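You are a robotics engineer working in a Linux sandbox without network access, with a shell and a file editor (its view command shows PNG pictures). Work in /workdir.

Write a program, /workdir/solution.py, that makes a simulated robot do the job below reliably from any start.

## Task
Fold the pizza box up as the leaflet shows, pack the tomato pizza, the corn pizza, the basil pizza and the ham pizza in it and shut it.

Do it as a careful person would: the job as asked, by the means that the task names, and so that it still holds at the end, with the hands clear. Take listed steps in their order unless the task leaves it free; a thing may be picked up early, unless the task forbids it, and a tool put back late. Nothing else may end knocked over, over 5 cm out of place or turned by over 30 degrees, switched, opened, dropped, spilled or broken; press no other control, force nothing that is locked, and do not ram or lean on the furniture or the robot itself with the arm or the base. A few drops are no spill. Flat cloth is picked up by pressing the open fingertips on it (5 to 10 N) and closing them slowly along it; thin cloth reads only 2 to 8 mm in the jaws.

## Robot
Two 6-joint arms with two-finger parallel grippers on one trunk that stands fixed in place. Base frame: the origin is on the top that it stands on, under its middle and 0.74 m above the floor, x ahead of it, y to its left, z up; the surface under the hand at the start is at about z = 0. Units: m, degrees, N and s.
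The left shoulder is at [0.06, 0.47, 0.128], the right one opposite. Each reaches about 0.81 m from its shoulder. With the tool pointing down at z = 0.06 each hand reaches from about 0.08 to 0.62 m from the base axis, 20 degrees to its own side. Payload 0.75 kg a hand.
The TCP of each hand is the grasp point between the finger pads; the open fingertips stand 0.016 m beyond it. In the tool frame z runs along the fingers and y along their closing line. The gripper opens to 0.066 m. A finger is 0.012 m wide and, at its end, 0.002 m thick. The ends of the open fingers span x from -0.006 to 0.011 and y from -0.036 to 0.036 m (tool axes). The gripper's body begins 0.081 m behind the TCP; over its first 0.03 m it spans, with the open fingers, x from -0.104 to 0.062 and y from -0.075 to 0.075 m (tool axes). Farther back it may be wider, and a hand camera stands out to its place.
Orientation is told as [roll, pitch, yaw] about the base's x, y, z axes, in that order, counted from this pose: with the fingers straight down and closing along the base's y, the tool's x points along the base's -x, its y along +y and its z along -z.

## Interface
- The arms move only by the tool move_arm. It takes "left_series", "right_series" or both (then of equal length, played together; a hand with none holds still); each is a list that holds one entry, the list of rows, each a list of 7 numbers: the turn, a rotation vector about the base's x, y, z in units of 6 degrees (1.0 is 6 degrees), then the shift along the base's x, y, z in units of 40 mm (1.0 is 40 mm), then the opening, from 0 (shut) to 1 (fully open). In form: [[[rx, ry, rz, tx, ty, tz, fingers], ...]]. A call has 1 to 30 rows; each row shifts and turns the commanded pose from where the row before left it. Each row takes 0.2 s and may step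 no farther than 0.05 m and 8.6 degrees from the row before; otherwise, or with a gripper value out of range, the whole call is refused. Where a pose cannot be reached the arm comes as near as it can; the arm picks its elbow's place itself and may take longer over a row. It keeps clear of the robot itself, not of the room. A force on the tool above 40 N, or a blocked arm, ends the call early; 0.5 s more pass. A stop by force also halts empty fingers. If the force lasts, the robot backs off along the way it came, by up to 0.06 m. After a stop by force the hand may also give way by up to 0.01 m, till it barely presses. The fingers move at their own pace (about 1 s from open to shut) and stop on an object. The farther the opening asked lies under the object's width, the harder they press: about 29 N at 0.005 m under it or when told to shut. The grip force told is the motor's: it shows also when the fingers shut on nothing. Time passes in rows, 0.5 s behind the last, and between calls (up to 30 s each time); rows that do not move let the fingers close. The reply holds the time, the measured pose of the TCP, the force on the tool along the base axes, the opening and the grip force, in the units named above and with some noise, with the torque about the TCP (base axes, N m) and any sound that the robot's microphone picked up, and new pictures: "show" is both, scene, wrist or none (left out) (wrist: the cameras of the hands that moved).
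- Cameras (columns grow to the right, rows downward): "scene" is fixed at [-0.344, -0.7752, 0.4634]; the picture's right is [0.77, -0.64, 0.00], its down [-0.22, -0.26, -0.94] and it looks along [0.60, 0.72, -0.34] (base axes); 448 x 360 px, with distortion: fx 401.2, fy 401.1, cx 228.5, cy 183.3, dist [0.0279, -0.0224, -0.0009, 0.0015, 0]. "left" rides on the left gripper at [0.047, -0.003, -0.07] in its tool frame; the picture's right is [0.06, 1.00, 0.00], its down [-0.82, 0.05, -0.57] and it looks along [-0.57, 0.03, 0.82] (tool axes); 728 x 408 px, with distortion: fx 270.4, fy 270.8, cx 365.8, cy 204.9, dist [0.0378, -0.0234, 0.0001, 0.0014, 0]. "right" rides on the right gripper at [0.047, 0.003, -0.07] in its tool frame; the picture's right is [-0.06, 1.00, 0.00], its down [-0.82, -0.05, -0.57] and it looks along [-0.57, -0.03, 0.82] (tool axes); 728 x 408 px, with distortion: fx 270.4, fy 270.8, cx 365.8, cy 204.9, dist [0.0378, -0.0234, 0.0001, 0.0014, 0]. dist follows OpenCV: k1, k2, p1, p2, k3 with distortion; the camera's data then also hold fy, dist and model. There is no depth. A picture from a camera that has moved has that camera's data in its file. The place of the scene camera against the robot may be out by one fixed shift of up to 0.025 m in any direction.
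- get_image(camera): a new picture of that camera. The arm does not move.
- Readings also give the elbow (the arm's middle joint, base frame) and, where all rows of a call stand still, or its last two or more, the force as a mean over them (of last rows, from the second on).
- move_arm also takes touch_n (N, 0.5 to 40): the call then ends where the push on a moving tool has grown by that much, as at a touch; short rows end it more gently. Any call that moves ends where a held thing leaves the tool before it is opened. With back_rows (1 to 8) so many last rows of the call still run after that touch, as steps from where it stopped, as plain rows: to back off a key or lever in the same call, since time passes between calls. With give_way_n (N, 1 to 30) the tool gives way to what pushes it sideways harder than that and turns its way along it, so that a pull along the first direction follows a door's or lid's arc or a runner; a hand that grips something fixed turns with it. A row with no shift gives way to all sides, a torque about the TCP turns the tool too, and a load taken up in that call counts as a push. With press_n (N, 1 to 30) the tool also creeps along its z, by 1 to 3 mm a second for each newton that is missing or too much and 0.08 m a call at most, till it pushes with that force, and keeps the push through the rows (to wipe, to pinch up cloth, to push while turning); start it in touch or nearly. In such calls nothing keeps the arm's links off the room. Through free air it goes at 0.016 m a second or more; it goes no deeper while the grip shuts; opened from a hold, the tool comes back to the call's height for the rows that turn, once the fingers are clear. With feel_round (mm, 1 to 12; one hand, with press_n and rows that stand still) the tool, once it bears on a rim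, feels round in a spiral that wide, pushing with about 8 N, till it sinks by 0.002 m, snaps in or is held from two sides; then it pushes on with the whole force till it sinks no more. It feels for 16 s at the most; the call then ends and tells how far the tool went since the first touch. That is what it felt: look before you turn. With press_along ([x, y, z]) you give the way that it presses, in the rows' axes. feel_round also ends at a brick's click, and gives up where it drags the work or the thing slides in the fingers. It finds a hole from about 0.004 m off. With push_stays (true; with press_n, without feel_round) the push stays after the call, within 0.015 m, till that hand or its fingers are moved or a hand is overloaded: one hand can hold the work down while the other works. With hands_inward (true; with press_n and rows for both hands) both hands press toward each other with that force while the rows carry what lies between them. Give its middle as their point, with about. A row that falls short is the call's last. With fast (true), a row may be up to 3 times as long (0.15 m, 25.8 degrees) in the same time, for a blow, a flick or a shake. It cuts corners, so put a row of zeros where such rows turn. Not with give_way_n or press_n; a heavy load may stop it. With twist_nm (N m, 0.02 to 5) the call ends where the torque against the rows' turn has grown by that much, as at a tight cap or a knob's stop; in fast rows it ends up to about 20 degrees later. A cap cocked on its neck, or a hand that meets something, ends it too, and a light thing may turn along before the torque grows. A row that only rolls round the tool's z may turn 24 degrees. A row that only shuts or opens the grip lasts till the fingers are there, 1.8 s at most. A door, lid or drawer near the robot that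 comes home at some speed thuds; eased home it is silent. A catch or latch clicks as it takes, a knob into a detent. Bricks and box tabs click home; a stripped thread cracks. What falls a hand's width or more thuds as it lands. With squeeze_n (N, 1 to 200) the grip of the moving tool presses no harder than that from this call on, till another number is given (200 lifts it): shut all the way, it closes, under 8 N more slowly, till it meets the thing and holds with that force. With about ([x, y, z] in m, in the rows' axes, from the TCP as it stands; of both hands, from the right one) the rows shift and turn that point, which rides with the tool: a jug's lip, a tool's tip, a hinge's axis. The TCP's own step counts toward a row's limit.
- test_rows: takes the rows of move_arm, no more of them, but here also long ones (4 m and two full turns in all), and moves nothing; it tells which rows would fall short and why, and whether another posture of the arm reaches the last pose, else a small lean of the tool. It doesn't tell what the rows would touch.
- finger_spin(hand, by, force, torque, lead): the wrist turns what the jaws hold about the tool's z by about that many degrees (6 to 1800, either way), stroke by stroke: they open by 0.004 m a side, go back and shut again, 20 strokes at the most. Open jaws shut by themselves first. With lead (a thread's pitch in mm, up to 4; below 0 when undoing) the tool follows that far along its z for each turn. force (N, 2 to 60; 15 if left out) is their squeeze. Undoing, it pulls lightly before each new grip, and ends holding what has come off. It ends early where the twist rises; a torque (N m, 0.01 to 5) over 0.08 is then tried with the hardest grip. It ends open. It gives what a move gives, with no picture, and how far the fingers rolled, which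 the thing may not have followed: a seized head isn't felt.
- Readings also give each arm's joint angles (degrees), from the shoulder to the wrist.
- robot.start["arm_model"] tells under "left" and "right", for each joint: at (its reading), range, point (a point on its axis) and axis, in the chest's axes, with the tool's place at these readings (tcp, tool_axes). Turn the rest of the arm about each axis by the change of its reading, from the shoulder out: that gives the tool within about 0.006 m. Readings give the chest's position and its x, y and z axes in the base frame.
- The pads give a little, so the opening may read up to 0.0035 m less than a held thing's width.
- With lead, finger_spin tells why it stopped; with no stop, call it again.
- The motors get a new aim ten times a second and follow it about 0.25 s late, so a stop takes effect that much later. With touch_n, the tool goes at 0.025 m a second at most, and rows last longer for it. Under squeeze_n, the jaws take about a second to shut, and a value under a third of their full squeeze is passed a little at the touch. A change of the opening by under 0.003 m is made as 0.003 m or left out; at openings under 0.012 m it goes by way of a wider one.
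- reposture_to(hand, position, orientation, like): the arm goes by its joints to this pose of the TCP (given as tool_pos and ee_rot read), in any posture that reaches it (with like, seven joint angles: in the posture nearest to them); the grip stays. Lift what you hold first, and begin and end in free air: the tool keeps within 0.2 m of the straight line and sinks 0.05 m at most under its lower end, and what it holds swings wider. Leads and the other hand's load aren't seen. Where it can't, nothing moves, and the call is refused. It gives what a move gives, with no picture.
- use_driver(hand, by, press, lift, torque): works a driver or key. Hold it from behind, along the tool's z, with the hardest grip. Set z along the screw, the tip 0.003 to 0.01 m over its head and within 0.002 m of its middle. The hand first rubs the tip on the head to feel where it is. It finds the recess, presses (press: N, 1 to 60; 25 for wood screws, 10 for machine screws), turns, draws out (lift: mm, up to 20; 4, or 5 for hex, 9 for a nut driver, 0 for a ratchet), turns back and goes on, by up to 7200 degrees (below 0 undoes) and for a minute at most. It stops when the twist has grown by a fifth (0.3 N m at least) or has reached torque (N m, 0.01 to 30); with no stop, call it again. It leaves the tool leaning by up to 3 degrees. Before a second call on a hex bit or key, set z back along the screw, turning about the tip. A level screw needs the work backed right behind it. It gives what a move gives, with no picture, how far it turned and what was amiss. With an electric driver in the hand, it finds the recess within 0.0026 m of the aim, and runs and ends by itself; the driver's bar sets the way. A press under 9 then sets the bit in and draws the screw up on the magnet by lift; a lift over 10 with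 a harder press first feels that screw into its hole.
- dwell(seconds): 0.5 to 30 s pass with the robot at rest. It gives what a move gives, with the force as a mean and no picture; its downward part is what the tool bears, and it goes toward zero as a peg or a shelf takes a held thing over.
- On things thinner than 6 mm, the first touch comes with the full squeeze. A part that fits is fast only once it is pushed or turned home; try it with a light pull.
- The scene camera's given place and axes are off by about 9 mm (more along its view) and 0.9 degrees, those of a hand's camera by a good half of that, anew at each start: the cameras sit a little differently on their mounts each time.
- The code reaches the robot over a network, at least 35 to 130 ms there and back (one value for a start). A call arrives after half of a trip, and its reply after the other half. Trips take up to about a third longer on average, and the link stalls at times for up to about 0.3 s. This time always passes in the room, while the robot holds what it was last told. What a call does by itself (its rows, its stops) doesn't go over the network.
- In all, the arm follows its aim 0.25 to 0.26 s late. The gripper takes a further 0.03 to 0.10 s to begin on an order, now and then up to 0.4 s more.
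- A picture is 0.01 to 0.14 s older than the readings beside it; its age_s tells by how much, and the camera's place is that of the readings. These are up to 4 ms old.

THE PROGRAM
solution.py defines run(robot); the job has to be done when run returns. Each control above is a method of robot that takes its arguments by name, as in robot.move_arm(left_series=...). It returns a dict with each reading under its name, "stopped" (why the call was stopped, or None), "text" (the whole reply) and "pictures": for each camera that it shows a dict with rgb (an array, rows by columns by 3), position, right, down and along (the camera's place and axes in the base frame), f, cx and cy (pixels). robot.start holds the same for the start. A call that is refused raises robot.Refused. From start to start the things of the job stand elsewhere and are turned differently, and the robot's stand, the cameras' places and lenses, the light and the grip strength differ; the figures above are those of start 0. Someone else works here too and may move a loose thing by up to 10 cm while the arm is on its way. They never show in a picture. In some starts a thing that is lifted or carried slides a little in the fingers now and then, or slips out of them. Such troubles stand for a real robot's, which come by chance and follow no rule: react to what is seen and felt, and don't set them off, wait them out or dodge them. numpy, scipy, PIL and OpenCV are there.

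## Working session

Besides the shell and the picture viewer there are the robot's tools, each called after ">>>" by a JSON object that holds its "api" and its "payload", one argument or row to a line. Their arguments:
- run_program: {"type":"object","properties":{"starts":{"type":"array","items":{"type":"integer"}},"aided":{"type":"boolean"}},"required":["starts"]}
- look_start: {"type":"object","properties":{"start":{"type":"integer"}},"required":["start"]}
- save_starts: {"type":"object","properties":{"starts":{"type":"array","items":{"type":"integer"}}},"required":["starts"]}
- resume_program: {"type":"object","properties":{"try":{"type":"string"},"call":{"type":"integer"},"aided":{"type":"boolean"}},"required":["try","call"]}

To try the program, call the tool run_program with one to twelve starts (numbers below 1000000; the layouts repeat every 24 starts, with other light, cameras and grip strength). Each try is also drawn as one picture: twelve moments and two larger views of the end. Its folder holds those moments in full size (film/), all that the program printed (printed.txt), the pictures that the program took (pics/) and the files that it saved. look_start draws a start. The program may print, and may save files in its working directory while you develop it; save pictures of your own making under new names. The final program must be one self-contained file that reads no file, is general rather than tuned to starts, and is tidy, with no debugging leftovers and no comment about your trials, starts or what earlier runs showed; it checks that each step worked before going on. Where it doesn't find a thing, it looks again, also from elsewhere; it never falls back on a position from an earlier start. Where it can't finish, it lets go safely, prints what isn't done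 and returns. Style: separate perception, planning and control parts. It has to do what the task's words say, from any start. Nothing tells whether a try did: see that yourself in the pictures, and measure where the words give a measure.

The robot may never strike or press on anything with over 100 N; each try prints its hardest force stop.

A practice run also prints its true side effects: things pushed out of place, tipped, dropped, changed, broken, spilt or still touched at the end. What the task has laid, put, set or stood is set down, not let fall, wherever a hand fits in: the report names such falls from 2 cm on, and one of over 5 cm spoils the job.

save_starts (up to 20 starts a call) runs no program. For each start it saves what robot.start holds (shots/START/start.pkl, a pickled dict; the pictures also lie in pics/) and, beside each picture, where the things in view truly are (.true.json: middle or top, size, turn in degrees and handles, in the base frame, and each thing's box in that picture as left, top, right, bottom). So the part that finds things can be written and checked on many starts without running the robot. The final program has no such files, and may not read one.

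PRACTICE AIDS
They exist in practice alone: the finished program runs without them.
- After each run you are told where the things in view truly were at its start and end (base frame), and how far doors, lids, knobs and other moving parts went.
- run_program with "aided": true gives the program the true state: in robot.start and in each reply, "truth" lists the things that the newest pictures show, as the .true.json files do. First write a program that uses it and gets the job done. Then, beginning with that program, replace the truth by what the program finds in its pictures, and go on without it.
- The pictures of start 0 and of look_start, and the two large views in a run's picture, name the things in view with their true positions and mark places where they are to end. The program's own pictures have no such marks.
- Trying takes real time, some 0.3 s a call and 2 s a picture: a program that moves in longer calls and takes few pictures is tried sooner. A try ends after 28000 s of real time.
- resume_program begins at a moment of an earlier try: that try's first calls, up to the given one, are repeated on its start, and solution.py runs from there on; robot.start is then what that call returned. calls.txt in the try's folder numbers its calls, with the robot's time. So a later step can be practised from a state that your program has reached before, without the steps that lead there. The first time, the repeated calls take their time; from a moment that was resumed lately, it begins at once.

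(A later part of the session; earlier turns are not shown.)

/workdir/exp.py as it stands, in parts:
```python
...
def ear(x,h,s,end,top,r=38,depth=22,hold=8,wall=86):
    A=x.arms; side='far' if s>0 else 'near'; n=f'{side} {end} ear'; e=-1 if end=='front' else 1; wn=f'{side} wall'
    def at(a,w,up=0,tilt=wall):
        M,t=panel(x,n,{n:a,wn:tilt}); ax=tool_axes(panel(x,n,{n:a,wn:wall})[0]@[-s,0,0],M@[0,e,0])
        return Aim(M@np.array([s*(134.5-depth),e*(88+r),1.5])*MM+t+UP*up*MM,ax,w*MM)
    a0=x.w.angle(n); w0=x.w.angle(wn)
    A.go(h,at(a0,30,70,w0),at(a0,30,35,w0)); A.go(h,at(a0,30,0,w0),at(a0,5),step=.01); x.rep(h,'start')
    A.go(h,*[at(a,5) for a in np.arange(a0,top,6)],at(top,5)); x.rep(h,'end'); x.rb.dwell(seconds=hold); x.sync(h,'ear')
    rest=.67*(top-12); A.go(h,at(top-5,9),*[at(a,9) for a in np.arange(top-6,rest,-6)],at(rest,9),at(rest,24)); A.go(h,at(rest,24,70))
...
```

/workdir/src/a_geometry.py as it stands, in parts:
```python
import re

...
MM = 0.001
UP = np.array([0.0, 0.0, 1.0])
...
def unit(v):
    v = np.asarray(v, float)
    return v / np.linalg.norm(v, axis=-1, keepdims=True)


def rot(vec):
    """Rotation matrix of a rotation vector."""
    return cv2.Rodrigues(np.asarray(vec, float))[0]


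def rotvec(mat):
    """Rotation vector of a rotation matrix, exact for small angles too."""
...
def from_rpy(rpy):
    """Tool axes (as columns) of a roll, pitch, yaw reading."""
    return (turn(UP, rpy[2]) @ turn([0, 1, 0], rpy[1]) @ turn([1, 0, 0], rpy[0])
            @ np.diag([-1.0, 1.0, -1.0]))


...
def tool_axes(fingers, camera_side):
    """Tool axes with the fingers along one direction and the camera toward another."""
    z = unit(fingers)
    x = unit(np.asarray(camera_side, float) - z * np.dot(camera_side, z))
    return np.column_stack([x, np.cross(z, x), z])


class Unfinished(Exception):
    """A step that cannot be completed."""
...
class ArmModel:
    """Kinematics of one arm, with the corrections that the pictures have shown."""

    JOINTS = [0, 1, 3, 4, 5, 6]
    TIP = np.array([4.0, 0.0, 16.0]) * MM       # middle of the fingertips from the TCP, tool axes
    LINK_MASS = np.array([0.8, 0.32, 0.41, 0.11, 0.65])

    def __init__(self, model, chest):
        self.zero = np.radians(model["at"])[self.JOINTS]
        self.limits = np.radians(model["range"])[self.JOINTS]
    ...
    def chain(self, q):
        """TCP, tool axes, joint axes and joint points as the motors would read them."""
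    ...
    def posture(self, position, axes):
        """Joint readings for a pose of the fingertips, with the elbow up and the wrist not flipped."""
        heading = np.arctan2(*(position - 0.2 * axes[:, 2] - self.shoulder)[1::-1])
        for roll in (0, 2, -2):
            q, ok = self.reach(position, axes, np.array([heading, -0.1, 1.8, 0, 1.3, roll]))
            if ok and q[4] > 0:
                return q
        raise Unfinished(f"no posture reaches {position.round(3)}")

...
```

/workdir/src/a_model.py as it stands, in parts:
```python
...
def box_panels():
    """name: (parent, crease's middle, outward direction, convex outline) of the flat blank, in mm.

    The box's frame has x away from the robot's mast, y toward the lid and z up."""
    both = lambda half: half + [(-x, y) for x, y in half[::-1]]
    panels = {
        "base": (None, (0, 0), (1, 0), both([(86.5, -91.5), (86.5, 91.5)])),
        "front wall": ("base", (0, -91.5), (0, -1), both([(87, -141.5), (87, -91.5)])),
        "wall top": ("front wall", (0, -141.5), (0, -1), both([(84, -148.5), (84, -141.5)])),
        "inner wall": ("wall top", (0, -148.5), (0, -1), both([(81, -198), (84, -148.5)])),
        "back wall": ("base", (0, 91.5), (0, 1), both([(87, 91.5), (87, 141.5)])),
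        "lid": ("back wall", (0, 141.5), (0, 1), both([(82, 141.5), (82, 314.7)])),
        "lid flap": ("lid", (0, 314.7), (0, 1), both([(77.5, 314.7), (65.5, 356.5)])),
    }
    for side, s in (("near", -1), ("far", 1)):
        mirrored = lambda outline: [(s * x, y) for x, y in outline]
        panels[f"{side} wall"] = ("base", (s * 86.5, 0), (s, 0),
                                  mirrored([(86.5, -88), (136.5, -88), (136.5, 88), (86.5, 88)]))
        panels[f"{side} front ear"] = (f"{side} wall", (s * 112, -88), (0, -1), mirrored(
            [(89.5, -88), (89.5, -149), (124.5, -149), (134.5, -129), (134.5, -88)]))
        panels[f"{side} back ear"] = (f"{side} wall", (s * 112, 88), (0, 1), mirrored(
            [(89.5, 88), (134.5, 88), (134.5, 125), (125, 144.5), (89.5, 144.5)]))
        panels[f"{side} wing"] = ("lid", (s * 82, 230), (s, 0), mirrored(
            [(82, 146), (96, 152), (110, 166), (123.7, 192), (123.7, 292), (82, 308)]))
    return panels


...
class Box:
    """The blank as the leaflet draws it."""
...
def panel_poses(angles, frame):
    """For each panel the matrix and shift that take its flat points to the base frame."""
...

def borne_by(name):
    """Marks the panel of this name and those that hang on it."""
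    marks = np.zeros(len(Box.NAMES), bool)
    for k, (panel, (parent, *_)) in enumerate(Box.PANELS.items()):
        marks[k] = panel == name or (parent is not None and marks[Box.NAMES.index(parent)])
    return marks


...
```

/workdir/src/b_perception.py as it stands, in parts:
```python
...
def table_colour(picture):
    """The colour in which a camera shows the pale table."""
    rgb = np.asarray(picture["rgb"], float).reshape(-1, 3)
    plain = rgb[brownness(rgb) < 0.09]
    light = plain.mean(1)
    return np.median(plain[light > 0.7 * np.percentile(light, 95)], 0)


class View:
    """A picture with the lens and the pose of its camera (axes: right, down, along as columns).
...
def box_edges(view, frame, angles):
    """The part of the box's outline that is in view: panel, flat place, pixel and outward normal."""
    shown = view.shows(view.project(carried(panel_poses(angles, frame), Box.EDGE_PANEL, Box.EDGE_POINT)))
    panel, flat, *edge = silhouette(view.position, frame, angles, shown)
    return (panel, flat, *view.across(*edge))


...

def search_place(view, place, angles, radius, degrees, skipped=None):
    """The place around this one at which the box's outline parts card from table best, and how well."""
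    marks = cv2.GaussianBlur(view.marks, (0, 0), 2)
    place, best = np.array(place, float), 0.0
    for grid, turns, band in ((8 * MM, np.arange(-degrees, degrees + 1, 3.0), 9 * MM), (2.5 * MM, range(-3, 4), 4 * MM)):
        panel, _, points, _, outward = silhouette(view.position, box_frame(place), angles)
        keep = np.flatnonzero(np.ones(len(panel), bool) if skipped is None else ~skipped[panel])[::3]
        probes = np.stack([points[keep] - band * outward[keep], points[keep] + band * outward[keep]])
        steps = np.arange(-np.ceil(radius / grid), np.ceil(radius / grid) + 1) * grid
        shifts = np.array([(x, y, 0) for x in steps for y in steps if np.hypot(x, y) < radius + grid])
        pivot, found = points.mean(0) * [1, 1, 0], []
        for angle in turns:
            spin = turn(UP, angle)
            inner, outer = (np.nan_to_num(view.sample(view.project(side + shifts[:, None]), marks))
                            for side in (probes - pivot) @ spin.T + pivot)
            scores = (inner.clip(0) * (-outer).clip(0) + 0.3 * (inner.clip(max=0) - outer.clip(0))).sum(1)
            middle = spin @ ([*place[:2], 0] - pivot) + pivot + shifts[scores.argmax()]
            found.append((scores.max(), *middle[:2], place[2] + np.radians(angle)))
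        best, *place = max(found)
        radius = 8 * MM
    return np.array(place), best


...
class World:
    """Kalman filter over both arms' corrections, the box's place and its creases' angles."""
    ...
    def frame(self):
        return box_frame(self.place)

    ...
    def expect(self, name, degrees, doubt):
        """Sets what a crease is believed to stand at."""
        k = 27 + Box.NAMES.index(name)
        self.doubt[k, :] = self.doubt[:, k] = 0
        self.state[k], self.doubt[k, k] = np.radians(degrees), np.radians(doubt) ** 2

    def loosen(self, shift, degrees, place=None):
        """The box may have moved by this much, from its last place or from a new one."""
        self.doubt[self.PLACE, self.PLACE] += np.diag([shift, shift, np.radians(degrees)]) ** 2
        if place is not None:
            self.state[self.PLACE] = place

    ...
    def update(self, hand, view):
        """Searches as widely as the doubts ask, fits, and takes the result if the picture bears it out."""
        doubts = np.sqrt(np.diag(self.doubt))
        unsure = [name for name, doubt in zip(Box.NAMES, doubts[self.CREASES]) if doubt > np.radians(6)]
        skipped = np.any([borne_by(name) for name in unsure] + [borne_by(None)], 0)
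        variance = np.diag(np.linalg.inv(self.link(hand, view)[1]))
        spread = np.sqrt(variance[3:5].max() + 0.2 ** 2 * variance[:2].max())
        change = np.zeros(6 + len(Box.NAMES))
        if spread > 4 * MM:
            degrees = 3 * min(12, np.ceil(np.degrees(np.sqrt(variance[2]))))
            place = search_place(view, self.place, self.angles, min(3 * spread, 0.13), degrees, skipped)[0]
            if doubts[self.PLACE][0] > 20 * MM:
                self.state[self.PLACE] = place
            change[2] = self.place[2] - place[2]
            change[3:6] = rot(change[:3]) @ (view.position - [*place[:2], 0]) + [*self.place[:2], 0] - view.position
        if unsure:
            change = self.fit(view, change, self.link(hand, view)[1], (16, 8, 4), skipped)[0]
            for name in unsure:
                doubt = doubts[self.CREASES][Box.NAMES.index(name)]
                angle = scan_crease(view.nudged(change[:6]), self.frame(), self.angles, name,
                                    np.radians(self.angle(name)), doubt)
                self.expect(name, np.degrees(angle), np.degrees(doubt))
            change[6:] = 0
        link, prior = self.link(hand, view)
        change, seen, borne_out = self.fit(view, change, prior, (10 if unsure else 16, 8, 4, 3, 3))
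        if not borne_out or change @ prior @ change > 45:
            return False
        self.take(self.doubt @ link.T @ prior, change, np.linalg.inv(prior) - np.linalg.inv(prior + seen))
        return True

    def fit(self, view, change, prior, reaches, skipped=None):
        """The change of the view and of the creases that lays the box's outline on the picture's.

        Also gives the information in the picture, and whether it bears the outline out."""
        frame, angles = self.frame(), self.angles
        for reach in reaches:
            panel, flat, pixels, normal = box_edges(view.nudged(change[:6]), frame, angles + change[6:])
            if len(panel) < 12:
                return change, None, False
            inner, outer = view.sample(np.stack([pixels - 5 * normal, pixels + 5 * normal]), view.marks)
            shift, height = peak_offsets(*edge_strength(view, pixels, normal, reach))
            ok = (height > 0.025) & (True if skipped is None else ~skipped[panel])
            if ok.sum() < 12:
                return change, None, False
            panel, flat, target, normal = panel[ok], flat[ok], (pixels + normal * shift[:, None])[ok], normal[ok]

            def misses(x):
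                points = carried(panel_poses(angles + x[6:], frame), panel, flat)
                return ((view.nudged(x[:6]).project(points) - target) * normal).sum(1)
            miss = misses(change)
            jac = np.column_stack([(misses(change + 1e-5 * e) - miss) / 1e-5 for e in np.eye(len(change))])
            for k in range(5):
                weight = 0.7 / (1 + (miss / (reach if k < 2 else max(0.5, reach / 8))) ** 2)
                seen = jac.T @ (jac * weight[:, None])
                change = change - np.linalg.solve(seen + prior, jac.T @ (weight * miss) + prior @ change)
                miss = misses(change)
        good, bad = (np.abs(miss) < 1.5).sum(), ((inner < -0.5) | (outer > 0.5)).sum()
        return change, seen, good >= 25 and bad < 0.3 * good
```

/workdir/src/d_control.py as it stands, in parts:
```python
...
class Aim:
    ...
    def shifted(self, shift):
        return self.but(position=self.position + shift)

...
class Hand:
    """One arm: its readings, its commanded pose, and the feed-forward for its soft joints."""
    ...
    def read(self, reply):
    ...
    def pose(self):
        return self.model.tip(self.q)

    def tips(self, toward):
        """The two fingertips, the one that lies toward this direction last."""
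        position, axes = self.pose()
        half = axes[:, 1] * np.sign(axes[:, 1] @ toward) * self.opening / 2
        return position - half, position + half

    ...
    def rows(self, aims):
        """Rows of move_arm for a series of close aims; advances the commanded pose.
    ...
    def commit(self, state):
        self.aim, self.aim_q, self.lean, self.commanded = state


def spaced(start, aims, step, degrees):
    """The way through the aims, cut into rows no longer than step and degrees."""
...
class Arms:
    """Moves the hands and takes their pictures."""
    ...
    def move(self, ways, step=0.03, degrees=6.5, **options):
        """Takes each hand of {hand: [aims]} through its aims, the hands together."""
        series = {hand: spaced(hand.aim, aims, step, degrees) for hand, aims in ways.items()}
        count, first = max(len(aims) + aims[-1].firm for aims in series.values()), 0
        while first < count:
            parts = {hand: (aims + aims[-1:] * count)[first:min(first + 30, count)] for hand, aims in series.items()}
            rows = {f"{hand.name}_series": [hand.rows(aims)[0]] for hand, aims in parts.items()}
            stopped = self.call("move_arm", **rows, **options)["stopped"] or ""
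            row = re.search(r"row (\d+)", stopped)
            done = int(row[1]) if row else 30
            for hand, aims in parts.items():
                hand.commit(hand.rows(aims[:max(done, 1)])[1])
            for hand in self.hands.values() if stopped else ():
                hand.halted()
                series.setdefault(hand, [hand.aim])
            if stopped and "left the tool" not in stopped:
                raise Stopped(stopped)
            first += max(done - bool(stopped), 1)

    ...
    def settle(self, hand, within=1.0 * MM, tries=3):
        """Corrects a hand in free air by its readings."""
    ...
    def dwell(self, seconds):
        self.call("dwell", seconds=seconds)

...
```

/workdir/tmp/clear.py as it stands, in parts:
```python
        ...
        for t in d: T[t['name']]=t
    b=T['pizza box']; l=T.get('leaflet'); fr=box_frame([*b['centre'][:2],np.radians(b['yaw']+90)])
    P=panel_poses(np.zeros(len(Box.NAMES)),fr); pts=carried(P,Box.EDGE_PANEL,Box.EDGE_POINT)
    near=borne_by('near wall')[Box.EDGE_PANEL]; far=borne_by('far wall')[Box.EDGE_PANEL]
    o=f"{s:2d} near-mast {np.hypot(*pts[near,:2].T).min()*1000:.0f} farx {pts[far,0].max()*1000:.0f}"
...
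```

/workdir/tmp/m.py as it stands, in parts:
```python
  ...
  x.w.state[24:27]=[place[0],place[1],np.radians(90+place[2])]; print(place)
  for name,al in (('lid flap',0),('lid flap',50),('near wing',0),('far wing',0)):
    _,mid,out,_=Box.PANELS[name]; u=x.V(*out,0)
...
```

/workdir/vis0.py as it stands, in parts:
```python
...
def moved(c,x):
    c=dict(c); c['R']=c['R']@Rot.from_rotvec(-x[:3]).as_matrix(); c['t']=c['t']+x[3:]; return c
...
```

```bash
cd /workdir; python3 - <<'E'
p='src/a_model.py'; s=open(p).read()
s=s.replace('''def borne_by(name):
    """Marks the panel of this name and those that hang on it."""''','''def borne_by(*names):
    """Marks the panels of these names and those that hang on them."""''').replace("panel == name or","panel in names or")
open(p,'w').write(s)
p='src/b_perception.py'; s=open(p).read()
s=s.replace("np.any([borne_by(name) for name in unsure] + [borne_by(None)], 0)","borne_by(*unsure)")
s=s.replace("def search_place(view, place, angles, radius, degrees, skipped=None):","def search_place(view, place, angles, radius, degrees, skipped=borne_by()):")
s=s.replace("np.flatnonzero(np.ones(len(panel), bool) if skipped is None else ~skipped[panel])[::3]","np.flatnonzero(~skipped[panel])[::3]")
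s=s.replace("reaches, skipped=None)","reaches, skipped=borne_by())").replace("(True if skipped is None else ~skipped[panel])","~skipped[panel]")
open(p,'w').write(s)
E
cat > src/e_bench.py <<'E'


# =============================================================== planning: the hands at the box

DOWN = (0, 0, -1)
SIDES = {"near": -1, "far": 1}


def cos(degrees):
    return np.cos(np.radians(degrees))


def sin(degrees):
    return np.sin(np.radians(degrees))


def sweep(first, last, step):
    """Values from first to last, both included, no more than step apart."""
    return np.linspace(first, last, int(np.ceil(abs(last - first) / step)) + 1)


class Bench:
    """The two hands at the box. Places are in mm and, like directions, in the box's frame."""

    CLEAR = 0.11        # height of the fingertips at which a hand crosses over the box's walls

    def __init__(self, robot):
        self.arms = Arms(robot)
        self.world = World(self.arms.hands)
        self.lid_hand = self.front_hand = None
        self.lid_side = 0       # sign of the base's y toward the lid

    # ---- places

    def way(self, direction):
        return self.world.frame()[1] @ np.array(direction, float)

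    def local(self, position):
        origin, axes = self.world.frame()
        return (position - origin) @ axes / MM

    def aim(self, place, fingers, camera, opening=66, push=(0, 0, 0)):
        return Aim(self.world.frame()[0] + self.way(place) * MM, tool_axes(self.way(fingers), self.way(camera)),
                   opening * MM, self.way(push))

    def panel(self, name, folds=None):
        """Matrix and shift of a panel, with some creases at other angles than they have now."""
        angles = [np.radians((folds or {}).get(crease, self.world.angle(crease))) for crease in Box.NAMES]
        mats, shifts = panel_poses(angles, (np.zeros(3), np.eye(3)))
        return mats[Box.NAMES.index(name)], shifts[Box.NAMES.index(name)] / MM

    def on_panel(self, name, flat, folds=None):
        mat, shift = self.panel(name, folds)
        return mat @ flat + shift

    def side(self, hand):
        """Sign of the box's y toward a hand's shoulder."""
        return 1 if hand is self.lid_hand else -1

    # ---- moves in free air

    def travel(self, hand, goal, height=0.0):
        self.arms.travel(hand, goal, max(self.CLEAR, height))

    def park(self, hand):
        side = np.sign(hand.model.shoulder[1])
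        self.travel(hand, Aim([0.24, 0.36 * side, 0.25], tool_axes(DOWN, [-0.3, side, 0]), Hand.FULL))

    def let_go(self, hand):
        """Takes the load off a hand wherever it is, opens it a little and draws it back along its fingers."""
        position, axes = hand.pose()
        free = Aim(position, axes, min(Hand.FULL, hand.opening + 12 * MM))
        hand.aim, hand.aim_q, hand.bias = free.but(opening=hand.aim.opening), hand.q, np.zeros(6)
        back = unit(UP - axes[:, 2]) * max(20 * MM, self.CLEAR - position[2])
        self.arms.go(hand, free, free, free.shifted(back), step=0.012)

    # ---- looking

    def look(self, hand):
        return self.world.observe(hand, self.arms.picture(hand.name))

    def overview(self, hand, out=130, high=170):
        side = self.side(hand)
        return self.aim((0, out * side, high), (0, 0.2 * side, -1), (0, side, 0))

    def inspect(self, hand, spot):
        """Looks at the box from a spot that goes with it; goes after the box if it has moved."""
        for attempt in range(6):
            goal = spot()
            self.travel(hand, goal)
            if not self.look(hand):
                self.travel(hand, self.overview(hand, 130 - 20 * attempt, 170 + 15 * attempt), 0.17)
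                self.look(hand)
            elif np.linalg.norm(spot().position - goal.position) < 25 * MM:
                return
        raise Unfinished("the box is not to be seen")

    def find_box(self):
        """Finds the flat blank, and with it where the cameras and the fingertips truly are."""
        self.world.loosen(0.03, 8, self.rough_place())
        self.lid_side = np.sign(np.sin(self.world.place[2]))
        self.lid_hand, self.front_hand = list(self.arms.hands.values())[::int(self.lid_side)]
        for hand in (self.lid_hand, self.front_hand):
            side = self.side(hand)
            self.find_camera(hand)
            self.inspect(hand, lambda: self.overview(hand))
            for x, lean, camera in ((0.19, 0.1, (-1, 1)), (0.21, -0.2, (1, 0.6))):
                y = self.lid_side * side
                spot = Aim([x, self.world.place[1] + 0.11 * y, 0.12],
                           tool_axes([lean, 0, -1], [camera[0], camera[1] * y, 0]), Hand.FULL)
                self.travel(hand, spot)
                self.look(hand)
            self.park(hand)

    def rough_place(self):
        """Both hands look over the table, from elsewhere if need be, till one place of the blank stands out."""
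        for x, y, z in ((0.2, 0.26, 0.2), (0.22, 0.18, 0.25), (0.16, 0.34, 0.28)):
            views = []
            for hand in self.arms.hands.values():
                side = np.sign(hand.model.shoulder[1])
                hand.aim = hand.aim.but(opening=Hand.FULL)
                self.arms.restart(hand, hand.model.posture(np.array([x, y * side, z]), from_rpy([0, 20, -70 * side])))
                picture = self.arms.picture(hand.name)
                hand.white = table_colour(picture)
                views.append(View(picture, hand.white))
            finds = [[search_place(view, [0.2, 0.08 * side, side * np.pi / 2], self.world.angles, 0.12, 42)
                      for view in views] for side in (1, -1)]
            worse, better = sorted(finds, key=lambda find: find[0][1] + find[1][1])
            place, score = max(better, key=lambda find: find[1])
            if score > 15 and score > 1.3 * max(find[1] for find in worse):
                return place
        raise Unfinished("the flat box is not to be seen")

    def find_camera(self, hand):
        """Measures how a hand's camera sits, by the outline of the fingers against the card."""
        best = 0
        for out in (110, 150, 70):
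            spot, shots = self.overview(hand, out, 130), []
            self.travel(hand, spot)
            for opening in (Hand.FULL / 2, Hand.FULL):
                self.arms.go(hand, *[spot.but(opening=opening)] * 4)
                view, (position, axes) = View(self.arms.picture(hand.name), hand.white), hand.pose()
                mount = (shots[0][0].position, shots[0][0].axes) if shots else ((view.position - position) @ axes,
                                                                              axes.T @ view.axes)
                shots.append((view.at(*mount), hand.opening))
            mount, quality = fit_mount(shots)
            if quality > best:
                hand.mount, best = mount, quality
            if best > 0.7:
                return
        if best < 0.4:
            raise Unfinished(f"the {hand.name} camera does not show its fingers")

    # ---- holding and moving the box

    def hold(self, hand, y, newtons=20):
        """Presses the box's bottom down with both fingertips."""
        side = self.side(hand)
        touch = self.aim((0, y, 3), (0, -0.55 * side, -1), (0, side, 0))
        self.travel(hand, touch.shifted(10 * MM * UP))
        self.arms.go(hand, touch, touch.but(push=-newtons * UP), step=0.005)

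    def unhold(self, hand):
        free = hand.aim.but(push=(0, 0, 0))
        self.arms.go(hand, free, free.shifted((self.CLEAR - free.position[2]) * UP))

    def place_box(self, side, x, y):
        """Carries the box by a side wall till it stands square at this place (y counts toward the lid)."""
        hand, goal = self.lid_hand, np.array([x, y * self.lid_side, np.pi / 2 * self.lid_side])
        for attempt in range(4):
            self.inspect(hand, lambda: self.aim((65 * SIDES[side], 60, 110), DOWN, (0, 1, 0)))
            miss = np.abs(self.world.place - goal)
            if miss[:2].max() < (7 + 2 * attempt) * MM and miss[2] < np.radians(3 + attempt):
                return
            self.carry(hand, f"{side} wall", goal)
        raise Unfinished("the box does not stay where it is put")

    def carry(self, hand, wall, goal):
        arms, world, place = self.arms, self.world, self.world.place
        grip = self.aim(self.on_panel(wall, (105 * np.sign(Box.PANELS[wall][1][0]), 20, 1.5)), DOWN, (0, 1, 0), 0)
        self.travel(hand, grip.but(opening=50 * MM))
        arms.go(hand, grip, grip, squeeze_n=200)
        if hand.opening > 0.9 * MM:
            before, spin = hand.pose(), rot(UP * (goal[2] - place[2]))
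            end = grip.but(position=spin @ (grip.position - [*place[:2], 0]) + [*goal[:2], 0], axes=spin @ grip.axes)
            arms.go(hand, grip.shifted(4 * MM * UP), end.shifted(4 * MM * UP), end, step=0.01, degrees=3)
            position, axes = hand.pose()
            turned = rotvec(axes @ before[1].T)[2]
            middle = position + rot(UP * turned) @ ([*place[:2], 0] - before[0])
            world.loosen(0, 0, [*middle[:2], place[2] + turned])
        free = hand.aim.but(opening=50 * MM)
        arms.go(hand, free, free.shifted(60 * MM * UP))
        world.loosen(5 * MM, 2)
        world.expect(wall, world.angle(wall), 4)
E
cat > src/f_fold.py <<'E'


# =============================================================== planning: folding

class Fold(NamedTuple):
    """How a panel that lies flat on the table is creased."""
    crease: str
    edge: tuple         # panel and flat place of the edge that the outer finger catches
    camera: tuple       # side on which the hand's camera stands
    along: float        # where the hand works, along the crease toward the camera
    enough: float       # degrees at which the panel has to come to rest
    bend: float         # degrees to which it is bent for that, as card springs back
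    height: float = 50  # how high the panel may stand
    back: float = 45    # how far toward the camera's side the hand goes to look


FOLDS = {fold.crease: fold for fold in (
    Fold("near wall", ("near wall", (-136.5, 0)), (0, 1, 0), 20, 87, 158),
    Fold("far wall", ("far wall", (136.5, 0)), (0, 1, 0), 35, 87, 158),
    Fold("inner wall", ("inner wall", (0, -198)), (-1, 0, 0), 0, 76, 148, back=0),
    Fold("front wall", ("inner wall", (0, -150)), (-1, 0, 0), 0, 14, 42, height=90, back=0),
    Fold("lid flap", ("lid flap", (0, 356.5)), (1, 0, 0), 30, 84, 155, back=15),
    Fold("far wing", ("far wing", (123.7, 230)), (0, 1, 0), 0, 87, 159),
    Fold("near wing", ("near wing", (-123.7, 230)), (0, 1, 0), 0, 87, 159),
)}


class Stroke:
    """One fingertip pins the card inside a crease; the other draws the panel up as the hand rolls and closes."""

    ROLL = 41           # degrees; the card clings to a finger that leans further
    PRESS = 24          # N on the pinning fingertip

    def __init__(self, bench, hand, fold, bend):
        self.bench, self.hand, self.fold, self.bend = bench, hand, fold, bend
        _, middle, outward, _ = Box.PANELS[fold.crease]
        self.out = np.array([*outward, 0.0])
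        self.hinge = np.array([*middle, 3.0]) + np.array(fold.camera) * fold.along
        edge = bench.on_panel(fold.edge[0], (*fold.edge[1], 1.5)) - self.hinge
        reach, self.rise = edge @ self.out, max(0.0, edge[2] + 1.5)
        self.radius = np.hypot(reach, self.rise)
        self.flat = self.rise < 0.24 * reach
        self.inset = np.clip(61 - reach, 4.5, 15 if self.flat else self.radius - 8)

    def at(self, roll, opening, under=0, press=PRESS, pull=0):
        """The inner fingertip at its place; under is how much narrower than that the fingers are told to be."""
        across = self.out * cos(roll) + UP * sin(roll)
        aim = self.bench.aim(self.hinge - self.out * self.inset + across * opening / 2,
                             self.out * sin(roll) - UP * cos(roll), self.fold.camera,
                             max(0, opening - under), -press * UP - pull * self.out)
        return aim.but(lever=-opening / 2 * MM * np.sign(aim.axes[:, 1] @ self.bench.way(across)))

    def span(self, roll):
        """The opening at which the outer fingertip stays at the panel's edge."""
        return self.inset * cos(roll) + np.sqrt(max(0, self.radius ** 2 - (self.rise + self.inset * sin(roll)) ** 2))

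    def last_opening(self):
        """The opening at which the rolled hand has bent the panel fully."""
        return (self.inset * sin(self.bend) + 1.5 * cos(self.bend) + 1.5) / sin(self.bend - self.ROLL)

    def run(self):
        self.set_down()
        self.draw_up()
        if self.bend > 90 and (self.hand.grip > 2 or not self.flat):
            self.close()
        self.bench.arms.dwell(8)
        self.release()

    def set_down(self):
        bench, arms, hand = self.bench, self.bench.arms, self.hand
        over = self.at(0, 66, press=0)
        bench.travel(hand, over.shifted(bench.way(self.out * 6 + UP * 8) * MM))
        arms.settle(hand)
        arms.go(hand, over.shifted(6 * MM * UP), over, self.at(0, 66, press=7), step=0.004)
        if self.rise > 2.5 or hand.tips(bench.way(self.out))[0][2] < hand.tips(bench.way(self.out))[1][2] + 2 * MM:
            bench.world.touched(hand, hand.aim.lever, Box.CARD)

    def draw_up(self):
        arms, hand, opening = self.bench.arms, self.hand, self.span(0)
        first, pull = -np.degrees(max(0, 3.2 - self.rise) / opening), 7 * self.flat
        arms.go(hand, self.at(0, 66), self.at(first, 66), *[self.at(first, opening, 1)] * 2,
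                squeeze_n=16 if self.flat else 10)
        arms.go(hand, *[self.at(first, opening, 8, pull=pull)] * 2)
        if self.flat:
            slack = hand.opening / MM - opening
            arms.go(hand, *[self.at(roll, self.span(roll) + slack, 8 + max(0, slack), pull=pull * (roll < 30))
                            for roll in (*np.arange(first + 1, 18, 1.5), *sweep(18, self.ROLL, 2))])
            return
        for before, roll in zip((first, 12, 24), (12, 24, self.ROLL)):
            opening = max(self.last_opening(), hand.opening / MM + max(-6, self.span(roll) - self.span(before)))
            arms.go(hand, self.at(roll, opening, min(6, opening - self.last_opening())), degrees=3)

    def close(self):
        hand, end, before = self.hand, self.last_opening(), np.inf
        while end + 1 < hand.opening / MM < before - 0.7:
            before = hand.opening / MM
            opening = max(end, before - 2)
            self.bench.arms.go(hand, self.at(self.ROLL, opening, min(6, opening - end)), squeeze_n=12)

    def release(self):
        hand, opening = self.hand, min(62, self.hand.opening / MM) + 3.5
        hand.aim = hand.aim.but(opening=opening * MM)
        free = self.at(self.ROLL - 5, 66, press=0)
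        self.bench.arms.go(hand, self.at(self.ROLL, opening, press=3),
                           *[self.at(self.ROLL, wider, press=0) for wider in np.arange(opening + 4.5, 66, 6)], free,
                           free.shifted(self.bench.way(UP * 30 + self.out * 4) * MM),
                           free.shifted((20 + self.fold.height) * MM * UP))


def crease(bench, name):
    """Strokes a panel up till it is seen to rest far enough."""
    fold, hand, world = FOLDS[name], bench.lid_hand, bench.world
    _, middle, outward, _ = Box.PANELS[name]
    spot = np.array([*middle, 120]) - 22 * np.array([*outward, 0]) + np.array(fold.camera) * (fold.along + fold.back)
    bend = fold.bend
    for attempt in range(10):
        before = world.angle(name)
        bench.inspect(hand, lambda: bench.aim(spot, DOWN, fold.camera))
        angle = world.angle(name)
        if angle >= fold.enough:
            return
        bend = min(bend + 3 * (angle > 70), 170)
        try:
            Stroke(bench, hand, fold, bend).run()
        except Stopped:
            bench.let_go(hand)
        world.loosen(7 * MM, 2)
        world.expect(name, min(0.62 * (bend - 8), angle + 40), 30)
        for ear in Box.NAMES:
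            if Box.PANELS[ear][0] == name and "ear" in ear:
                world.expect(ear, -10, 12)
    raise Unfinished(f"the {name} does not stay up")


def fold_side_walls(bench):
    """The near wall goes first where the mast leaves room for it; the box is then carried to where both are free."""
    mast = bench.local(np.zeros(3))
    room = np.hypot(mast[0] + 136.5, max(0, abs(mast[1]) - 149)) if mast[0] < -136.5 or abs(mast[1]) > 149 else 0
    first, second = ("near", "far") if room >= 55 else ("far", "near")
    crease(bench, f"{first} wall")
    bench.place_box(first, 0.185 + 0.007 * SIDES[first], 0.115)
    crease(bench, f"{second} wall")


def turn_ear(bench, hand, side, end, bend):
    """Takes an ear loosely between the fingers from above, and turns it in."""
    arms, world, ear, wall = bench.arms, bench.world, f"{side} {end} ear", f"{side} wall"
    outward = np.array([*Box.PANELS[ear][2], 0])
    flat = np.array([116.5 * SIDES[side], 0, 1.5]) + outward * (129 if end == "front" else 126)

    def at(angle, opening, lean=91):
        return bench.aim(bench.on_panel(ear, flat, {ear: angle, wall: lean}), DOWN,
                         bench.panel(ear, {ear: angle, wall: 90})[0] @ outward, opening)
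    first, rest = world.angle(ear), 0.67 * (bend - 12)
    around = at(first, 30, world.angle(wall))
    bench.travel(hand, around.shifted(35 * MM * UP))
    arms.go(hand, around, at(first, 5), step=0.01)
    arms.go(hand, *[at(angle, 5) for angle in sweep(first, bend, 6)])
    arms.dwell(8)
    arms.go(hand, *[at(angle, 9) for angle in sweep(bend - 5, rest, 6)], at(rest, 24), at(rest, 24).shifted(70 * MM * UP))
    world.expect(ear, 0.62 * (bend - 8), 3)
    world.expect(wall, world.angle(wall) - 2, 3)
    world.loosen(2 * MM, 1)


def fold_ears(bench, end):
    """One hand holds the box down while the other turns both ears at one end in."""
    hand, holder = (bench.front_hand, bench.lid_hand)[::1 if end == "front" else -1]
    way = bench.side(hand)
    bench.inspect(holder, lambda: bench.overview(holder, 100, 130))
    bench.hold(holder, 60 if end == "front" else -30)
    for side in ("far", "near"):
        ear = f"{side} {end} ear"
        bench.world.expect(ear, bench.world.angle(ear), 10)
        bench.inspect(hand, lambda: bench.aim((45 * SIDES[side], 140 * way, 120), DOWN, (0, way, 0)))
        turn_ear(bench, hand, side, end, 153)
    bench.inspect(hand, lambda: bench.aim((0, 140 * way, 120), DOWN, (0, way, 0)))
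    bench.park(hand)
    bench.unhold(holder)
    bench.park(holder)


def fold_front_ears(bench):
    bench.place_box("far", 0.195, 0.115)
    fold_ears(bench, "front")


def fold_back_ears(bench):
    bench.place_box("near", 0.195, 0.025)
    fold_ears(bench, "back")


def crease_front_wall(bench):
    crease(bench, "inner wall")
    crease(bench, "front wall")


def crease_lid(bench):
    for name in ("lid flap", "far wing", "near wing"):
        crease(bench, name)
E
cat > src/z_run.py <<'E'


# =============================================================== the job

STEPS = (
    ("find the box", Bench.find_box),
    ("fold the side walls", fold_side_walls),
    ("fold the front ears", fold_front_ears),
    ("crease the front wall", crease_front_wall),
)
E
sed -i 's/^import re$/import re\nfrom typing import NamedTuple/' src/a_geometry.py
cat > dev.py <<'E'
"""development harness (not part of the solution)"""
import pickle,glob,os,sys,time,traceback
for _f in sorted(glob.glob('/workdir/src/*.py')): exec(compile(open(_f).read(),_f,'exec'))
np.set_printoptions(suppress=True,linewidth=200,precision=1)
LOG=None; B=None; RB=None; K=[0]; VERB=set()
def log(*a):
    global LOG
    LOG=LOG or open('log.txt','a',buffering=1); print(*a,file=LOG)
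class Counting:
    def __init__(s,robot,n=0): s.r=robot; s.n=n; s.start=robot.start; s.Refused=robot.Refused; s.truth={}; s.fresh={}; s.see(robot.start)
    def see(s,r):
        if r.get('pictures'):
            s.fresh={t['name'].replace('pizza box ',''):t for t in r.get('truth') or []}; s.truth.update(s.fresh)
    def __getattr__(s,k):
        def f(**kw):
            r=getattr(s.r,k)(**kw); s.n+=1; s.see(r)
            odd=[l for l in r['text'].split('\n') if not l.startswith(('left_','right_','time','chest','left joints','right joints','taken'))]
            odd=' | '.join(odd).replace('; the commanded pose is now the measured one','')
            if odd and 'left the tool' not in odd: log('  [call %d]'%s.n,odd[:260])
            return r
        return f
def nm(k):
    a,b=('far','near') if B.lid_side>0 else ('near','far')
    return k.replace('right',a).replace('left',b).replace(' side',' wall').replace('lid wing','wing')
def short(n): return ''.join(w[0] for w in n.split()) if n not in('lid','far wing','near wing','front wall','back wall') else {'lid':'lid','far wing':'fwg','near wing':'nwg','front wall':'FW','back wall':'BW'}[n]
def tangles(): return {nm(k):round(t['now']) for k,t in RB.fresh.items() if 'now' in t}
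def boxerr():
    b=RB.fresh.get('pizza box')
    return '' if not b else f"err {(B.local(np.array(b['centre']))-[0,0,2]).round().astype(int)} {(b['yaw']+90-np.degrees(B.world.state[26])+180)%360-180:.0f}"+(f" TILT {b['tilt']}" if b['tilt'] else '')
def show(pic,name,tag,view=None):
    im=np.ascontiguousarray(pic['rgb'][...,::-1]).copy()
    if view is not None:
        try:
            for p in box_edges(view,B.world.frame(),B.world.angles)[2]: cv2.circle(im,tuple(np.round(p).astype(int)),1,(0,0,255),-1)
        except Exception: pass
    if name!='scene': im=im[::-1,::-1].copy()
    cv2.putText(im,f'{K[0]} {tag}',(5,20),0,.6,(0,255,255),2); cv2.imwrite(f's{K[0]:03d}.jpg',im); K[0]+=1
def who(h): return 'F' if h is B.front_hand else 'L'
def rep(h,tag=''):
    p,R=h.pose(); A=B.world.frame()[1]
    log('   ',tag,who(h),'tip',B.local(p),'miss',h.miss()@A*1000,np.degrees(rotvec(R@h.aim.axes.T))@A,'w',round(h.opening*1000,1),h.grip,'f',h.force@A)
def snap(h,tag='',only=''):
    name=h if isinstance(h,str) else h.name; pic=B.arms.picture(name); show(pic,name,tag)
    log('   snap',K[0]-1,tag,' '.join(f'{short(n)}={v}' for n,v in tangles().items() if v),boxerr()); return pic
_observe=World.observe
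def observe(w,hand,pic):
    pickle.dump((w,hand.name,pic,RB.fresh,B.lid_side),open(f'look{K[0]:03d}.pkl','wb')); t=time.time(); r=_observe(w,hand,pic); t=time.time()-t
    show(pic,hand.name,'ok' if r else 'FAIL',w.view(hand,pic)); T=tangles()
    log(f' look {K[0]-1} c{RB.n}',who(hand),'' if r else 'FAIL',(w.state[24:26]*1000).round().astype(int),round(np.degrees(w.state[26]*B.lid_side)-90),boxerr(),
        ' '.join(f"{short(n)}={round(w.angle(n))}"+(f'/{T[n]}' if n in T and abs(T[n]-w.angle(n))>1.5 else '') for n in Box.NAMES if n in T and (abs(T[n])>1 or abs(w.angle(n))>1.5)),f'{t:.1f}s' if t>2 else ''); return r
World.observe=observe
_fm=fit_mount
def fit_mount(shots):
    m,q=_fm(shots); log(' mount',(m[0]-shots[0][0].position)*1000,np.degrees(rotvec(m[1]@shots[0][0].axes.T)),round(q,2)); return m,q
_sp=search_place
def search_place(view,place,angles,radius,*a):
    r=_sp(view,place,angles,radius,*a)
    if radius>.1: log(' search',r[0]*[1000,1000,57.3],round(r[1],1))
    return r
_touched=World.touched
def touched(w,h,lever,height):
    z=h.pose()[0][2]; _touched(w,h,lever,height); log('    touch dz',round((h.pose()[0][2]-z)*1000,1))
World.touched=touched
def traced(cls,name):
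    f=getattr(cls,name)
    def g(s,*a,**k):
        r=f(s,*a,**k)
        if 'stroke' in VERB or name=='close': rep(s.hand,f'{name} d={s.inset:.0f} end={s.last_opening():.0f}')
        return r
    setattr(cls,name,g)
for _n in ('set_down','draw_up','close'): traced(Stroke,_n)
def save(name):
    B.arms.robot=None; pickle.dump((B,RB.n,RB.truth),open(f'ck_{name}.pkl','wb')); B.arms.robot=RB; log('== checkpoint',name,'call',RB.n)
def begin(robot,ck=None):
    global B,RB
    if ck:
        B,n,T=pickle.load(open(glob.glob(f'/workdir/runs/{ck[0]}*/ck_{ck[1]}.pkl')[0],'rb')); RB=B.arms.robot=Counting(robot,n); RB.truth={**T,**RB.truth}
    else: RB=Counting(robot); B=Bench(RB)
    return B
def job(robot,ck=None,last=99,then=None):
    begin(robot,ck); first=int(ck[1])+1 if ck else 0
    try:
        for k,(what,step) in list(enumerate(STEPS))[first:last+1]:
            log('##',k,what); step(B); save(k)
        if then: then(B)
    except Exception as e: log('!! FAILED',repr(e),'call',RB.n); log(''.join(traceback.format_tb(e.__traceback__)[-3:])); print('FAILED',repr(e))
E
cat > mont.py <<'E'
import sys,glob,cv2,numpy as np
run=sorted(glob.glob('/workdir/runs/%s*/'%(sys.argv[1] if sys.argv[1]!='-' else '')))[-1]
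fs=sorted(glob.glob(run+'s[0-9]*.jpg'))
if len(sys.argv)>2 and sys.argv[2]!='-': fs=[run+'s%03d.jpg'%k for p in sys.argv[2].split(',') for k in range(int(p.split('-')[0]),int(p.split('-')[-1])+1)]
n=int(sys.argv[3]) if len(sys.argv)>3 else 3; W=1456//n; H=W*408//728
ims=[]
for f in fs[:36]:
    a=cv2.imread(f); k=min(W/a.shape[1],H/a.shape[0]); a=cv2.resize(a,None,fx=k,fy=k,interpolation=cv2.INTER_AREA); b=np.zeros((H,W,3),np.uint8); b[:a.shape[0],:a.shape[1]]=a[:H,:W]; ims.append(b)
while len(ims)%n: ims.append(ims[0]*0)
if ims: cv2.imwrite('/workdir/tmp/a.png',np.vstack([np.hstack(ims[i:i+n]) for i in range(0,len(ims),n)]))
print(run)
if len(sys.argv)<5: print(open(run+'log.txt').read()[-9000:])
E
cat > mock.py <<'E'
"""kinematic mock: runs the planner with perfect looks; reports joint ranges"""
import sys; sys.path.insert(0,'/workdir')
import dev,pickle,json,glob,numpy as np
from dev import *
def truth(k):
    T={}
    for f in glob.glob(f'/workdir/shots/{k%24}/**/*.true.json',recursive=True):
        d=json.load(open(f)); d=d if isinstance(d,list) else d.get('things',d)
        for t in d: T[t['name']]=t
    return T
class R:
    class Refused(Exception): pass
def make(k):
    r=R(); r.start=pickle.load(open(f'/workdir/shots/{k}/start.pkl','rb')); b=Bench(r); A=b.arms; b.qs=[]; b.calls=0; b.rows=0; b.pics=0; dev.B=b; dev.log=lambda *a:0
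    def move(ways,step=.03,degrees=6.5,**o):
        b.calls+=1
        for h,aims in ways.items():
            for a in spaced(h.aim,aims,step,degrees):
                try: h.commit(h.rows([a])[1])
                except Unfinished: print('UNREACHED',who(h),b.local(a.position),np.degrees(h.aim_q)); raise
                h.q=h.aim_q; h.opening=max(a.opening,.002); b.rows+=1; b.qs.append((who(h),b.step,np.degrees(h.q),a))
    def restart(h,q): h.q=h.aim_q=q; h.aim=Aim(*h.pose(),h.aim.opening); h.commanded=h.model.chain(q)[:2]; h.was_halted=False
    def look(h): b.pics+=1; return True
    A.move=move; A.restart=restart; A.dwell=lambda s:0; b.look=look; b.world.touched=lambda *a:0
    t=truth(k)['pizza box']
    def rough():
        for h in A.hands.values():
            s=np.sign(h.model.shoulder[1]); restart(h,h.model.posture(np.array([.2,.26*s,.2]),from_rpy([0,20,-70*s])))
        return [*t['centre'][:2],(np.radians(t['yaw']+90)+np.pi)%(2*np.pi)-np.pi]
    b.rough_place=rough; b.find_camera=lambda h: b.travel(h,b.overview(h,110,130))
    return b
if __name__=='__main__':
    for k in map(int,sys.argv[1:]) if sys.argv[1:] else range(24):
        b=make(k)
        try:
            for b.step,(what,step) in enumerate(STEPS): step(b)
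        except Unfinished as e: print(k,'FAIL',what,e); print(''.join(traceback.format_tb(e.__traceback__)[2:-3]))
        if sys.argv[1:]:
            for w in 'LF':
                for s in range(len(STEPS)):
                    q=np.array([q for h,st,q,_ in b.qs if h==w and st==s])
                    if len(q): print(w,s,q.min(0).round(),q.max(0).round())
            print(k,'calls',b.calls,'rows',b.rows,'pics',b.pics)
E
python3 mock.py 0; time python3 mock.py
```

```text
0 FAIL fold the side walls no posture reaches [0.1 0.  0.1]
  File "/workdir/src/f_fold.py", line 124, in crease
    Stroke(bench, hand, fold, bend).run()
    ~~~~~~~~~~~~~~~~~~~~~~~~~~~~~~~~~~~^^
  File "/workdir/src/f_fold.py", line 62, in run
    self.set_down()
    ~~~~~~~~~~~~~^^
  File "/workdir/dev.py", line 67, in g
    r=f(s,*a,**k)
  File "/workdir/src/f_fold.py", line 72, in set_down
    bench.travel(hand, over.shifted(bench.way(self.out * 6 + UP * 8) * MM))
    ~~~~~~~~~~~~^^^^^^^^^^^^^^^^^^^^^^^^^^^^^^^^^^^^^^^^^^^^^^^^^^^^^^^^^^^

L 0 [ 32. -27. 102.  -6.  69. -94.] [ 75.   2. 115.  10. 104.  26.]
L 1 [ 32. -27. 100.  -0.  74. -41.] [ 84.   6. 113.   0.  98.  23.]
F 0 [ 32. -27.  57.  -9.  78. -83.] [ 76.  32. 109.  10. 104.  32.]
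0 calls 11 rows 138 pics 7
0 FAIL fold the side walls no posture reaches [0.1 0.  0.1]
  File "/workdir/src/f_fold.py", line 124, in crease
    Stroke(bench, hand, fold, bend).run()
    ~~~~~~~~~~~~~~~~~~~~~~~~~~~~~~~~~~~^^
  File "/workdir/src/f_fold.py", line 62, in run
    self.set_down()
    ~~~~~~~~~~~~~^^
  File "/workdir/dev.py", line 67, in g
    r=f(s,*a,**k)
  File "/workdir/src/f_fold.py", line 72, in set_down
    bench.travel(hand, over.shifted(bench.way(self.out * 6 + UP * 8) * MM))
    ~~~~~~~~~~~~^^^^^^^^^^^^^^^^^^^^^^^^^^^^^^^^^^^^^^^^^^^^^^^^^^^^^^^^^^^

4 FAIL fold the side walls no posture reaches [0.1 0.1 0.1]
  File "/workdir/src/f_fold.py", line 124, in crease
    Stroke(bench, hand, fold, bend).run()
    ~~~~~~~~~~~~~~~~~~~~~~~~~~~~~~~~~~~^^
  File "/workdir/src/f_fold.py", line 62, in run
    self.set_down()
    ~~~~~~~~~~~~~^^
  File "/workdir/dev.py", line 67, in g
    r=f(s,*a,**k)
  File "/workdir/src/f_fold.py", line 72, in set_down
    bench.travel(hand, over.shifted(bench.way(self.out * 6 + UP * 8) * MM))
    ~~~~~~~~~~~~^^^^^^^^^^^^^^^^^^^^^^^^^^^^^^^^^^^^^^^^^^^^^^^^^^^^^^^^^^^

5 FAIL fold the side walls no posture reaches [0.1 0.1 0.1]
  File "/workdir/src/f_fold.py", line 124, in crease
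    Stroke(bench, hand, fold, bend).run()
    ~~~~~~~~~~~~~~~~~~~~~~~~~~~~~~~~~~~^^
  File "/workdir/src/f_fold.py", line 62, in run
    self.set_down()
    ~~~~~~~~~~~~~^^
  File "/workdir/dev.py", line 67, in g
    r=f(s,*a,**k)
  File "/workdir/src/f_fold.py", line 72, in set_down
    bench.travel(hand, over.shifted(bench.way(self.out * 6 + UP * 8) * MM))
    ~~~~~~~~~~~~^^^^^^^^^^^^^^^^^^^^^^^^^^^^^^^^^^^^^^^^^^^^^^^^^^^^^^^^^^^

7 FAIL fold the side walls no posture reaches [0.1 0.1 0.1]
  File "/workdir/src/f_fold.py", line 124, in crease
    Stroke(bench, hand, fold, bend).run()
    ~~~~~~~~~~~~~~~~~~~~~~~~~~~~~~~~~~~^^
  File "/workdir/src/f_fold.py", line 62, in run
    self.set_down()
    ~~~~~~~~~~~~~^^
  File "/workdir/dev.py", line 67, in g
    r=f(s,*a,**k)
  File "/workdir/src/f_fold.py", line 72, in set_down
    bench.travel(hand, over.shifted(bench.way(self.out * 6 + UP * 8) * MM))
    ~~~~~~~~~~~~^^^^^^^^^^^^^^^^^^^^^^^^^^^^^^^^^^^^^^^^^^^^^^^^^^^^^^^^^^^

14 FAIL fold the side walls no posture reaches [0.1 0.1 0.1]
  File "/workdir/src/f_fold.py", line 124, in crease
    Stroke(bench, hand, fold, bend).run()
    ~~~~~~~~~~~~~~~~~~~~~~~~~~~~~~~~~~~^^
  File "/workdir/src/f_fold.py", line 62, in run
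    self.set_down()
    ~~~~~~~~~~~~~^^
  File "/workdir/dev.py", line 67, in g
    r=f(s,*a,**k)
  File "/workdir/src/f_fold.py", line 72, in set_down
    bench.travel(hand, over.shifted(bench.way(self.out * 6 + UP * 8) * MM))
    ~~~~~~~~~~~~^^^^^^^^^^^^^^^^^^^^^^^^^^^^^^^^^^^^^^^^^^^^^^^^^^^^^^^^^^^

16 FAIL fold the side walls no posture reaches [0.1 0.1 0.1]
  File "/workdir/src/f_fold.py", line 124, in crease
    Stroke(bench, hand, fold, bend).run()
    ~~~~~~~~~~~~~~~~~~~~~~~~~~~~~~~~~~~^^
  File "/workdir/src/f_fold.py", line 62, in run
    self.set_down()
    ~~~~~~~~~~~~~^^
  File "/workdir/dev.py", line 67, in g
    r=f(s,*a,**k)
  File "/workdir/src/f_fold.py", line 72, in set_down
    bench.travel(hand, over.shifted(bench.way(self.out * 6 + UP * 8) * MM))
    ~~~~~~~~~~~~^^^^^^^^^^^^^^^^^^^^^^^^^^^^^^^^^^^^^^^^^^^^^^^^^^^^^^^^^^^

17 FAIL fold the side walls no posture reaches [0.1 0.1 0.1]
  File "/workdir/src/f_fold.py", line 124, in crease
    Stroke(bench, hand, fold, bend).run()
    ~~~~~~~~~~~~~~~~~~~~~~~~~~~~~~~~~~~^^
  File "/workdir/src/f_fold.py", line 62, in run
    self.set_down()
    ~~~~~~~~~~~~~^^
  File "/workdir/dev.py", line 67, in g
    r=f(s,*a,**k)
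  File "/workdir/src/f_fold.py", line 72, in set_down
    bench.travel(hand, over.shifted(bench.way(self.out * 6 + UP * 8) * MM))
    ~~~~~~~~~~~~^^^^^^^^^^^^^^^^^^^^^^^^^^^^^^^^^^^^^^^^^^^^^^^^^^^^^^^^^^^

18 FAIL fold the side walls no posture reaches [0.1 0.1 0.1]
  File "/workdir/src/f_fold.py", line 124, in crease
    Stroke(bench, hand, fold, bend).run()
    ~~~~~~~~~~~~~~~~~~~~~~~~~~~~~~~~~~~^^
  File "/workdir/src/f_fold.py", line 62, in run
    self.set_down()
    ~~~~~~~~~~~~~^^
  File "/workdir/dev.py", line 67, in g
    r=f(s,*a,**k)
  File "/workdir/src/f_fold.py", line 72, in set_down
    bench.travel(hand, over.shifted(bench.way(self.out * 6 + UP * 8) * MM))
    ~~~~~~~~~~~~^^^^^^^^^^^^^^^^^^^^^^^^^^^^^^^^^^^^^^^^^^^^^^^^^^^^^^^^^^^

real	0m16.426s
user	0m16.493s
sys	0m0.072s
```

```bash
cd /workdir; python3 - <<'E'
p='src/a_geometry.py'; s=open(p).read()
s=s.replace("heading = np.arctan2(*(position - 0.2 * axes[:, 2] - self.shoulder)[1::-1])","heading = np.arctan2(*(position - 0.2 * axes[:, 2] - self.shoulder)[1::-1]) * np.sign(self.axes[0, 2])")
open(p,'w').write(s)
p='mock.py'; s=open(p).read()
s=s.replace("print(k,'FAIL',what,e); print(''.join(traceback.format_tb(e.__traceback__)[2:-3]))","print(k,'FAIL',what,e,[f.name for f in traceback.extract_tb(e.__traceback__)][1:])")
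open(p,'w').write(s)
E
python3 mock.py 0; time python3 mock.py
```

```text
L 0 [ 32. -27. 102.  -6.  69. -94.] [ 75.   2. 115.  10. 104.  26.]
L 1 [ 32. -27.  85. -58.  44. -41.] [ 88.  26. 126.  51.  98.  36.]
L 2 [ 32. -28.  95.  -5.  21. -79.] [ 66.  18. 143.  50.  98. -23.]
L 3 [ 32. -27.  43.  -1.  15. -41.] [ 75.  48. 120.  73.  98.  76.]
F 0 [ 32. -27.  57.  -9.  78. -83.] [ 76.  32. 109.  10. 104.  32.]
F 2 [  32.  -27.   45.   -0.   66. -160.] [ 85.  50. 109.   0.  98. 132.]
0 calls 119 rows 1132 pics 27
real	0m20.071s
user	0m20.180s
sys	0m0.040s
```

```bash
cd /workdir; cat > solution.py <<'E'
import sys; sys.path.insert(0,'/workdir')
import dev
from dev import *
def board(B):
    F=B.front_hand; sg=-B.lid_side; out=[]; B.park(B.lid_hand)
    for p,f in (([.14,.3*sg,.17],[0,.15*sg,-1]),([.14,.28*sg,.10],[0,0,-1])):
        B.travel(F,Aim(p,tool_axes(f,[0,sg,0]),.066)); pic=snap(F,'board'); out.append((B.world.view(F,pic),dev.RB.fresh))
    pickle.dump(out,open('board.pkl','wb'))
def run(robot):
    job(robot,then=board)
E
```

```text
(no output)
```

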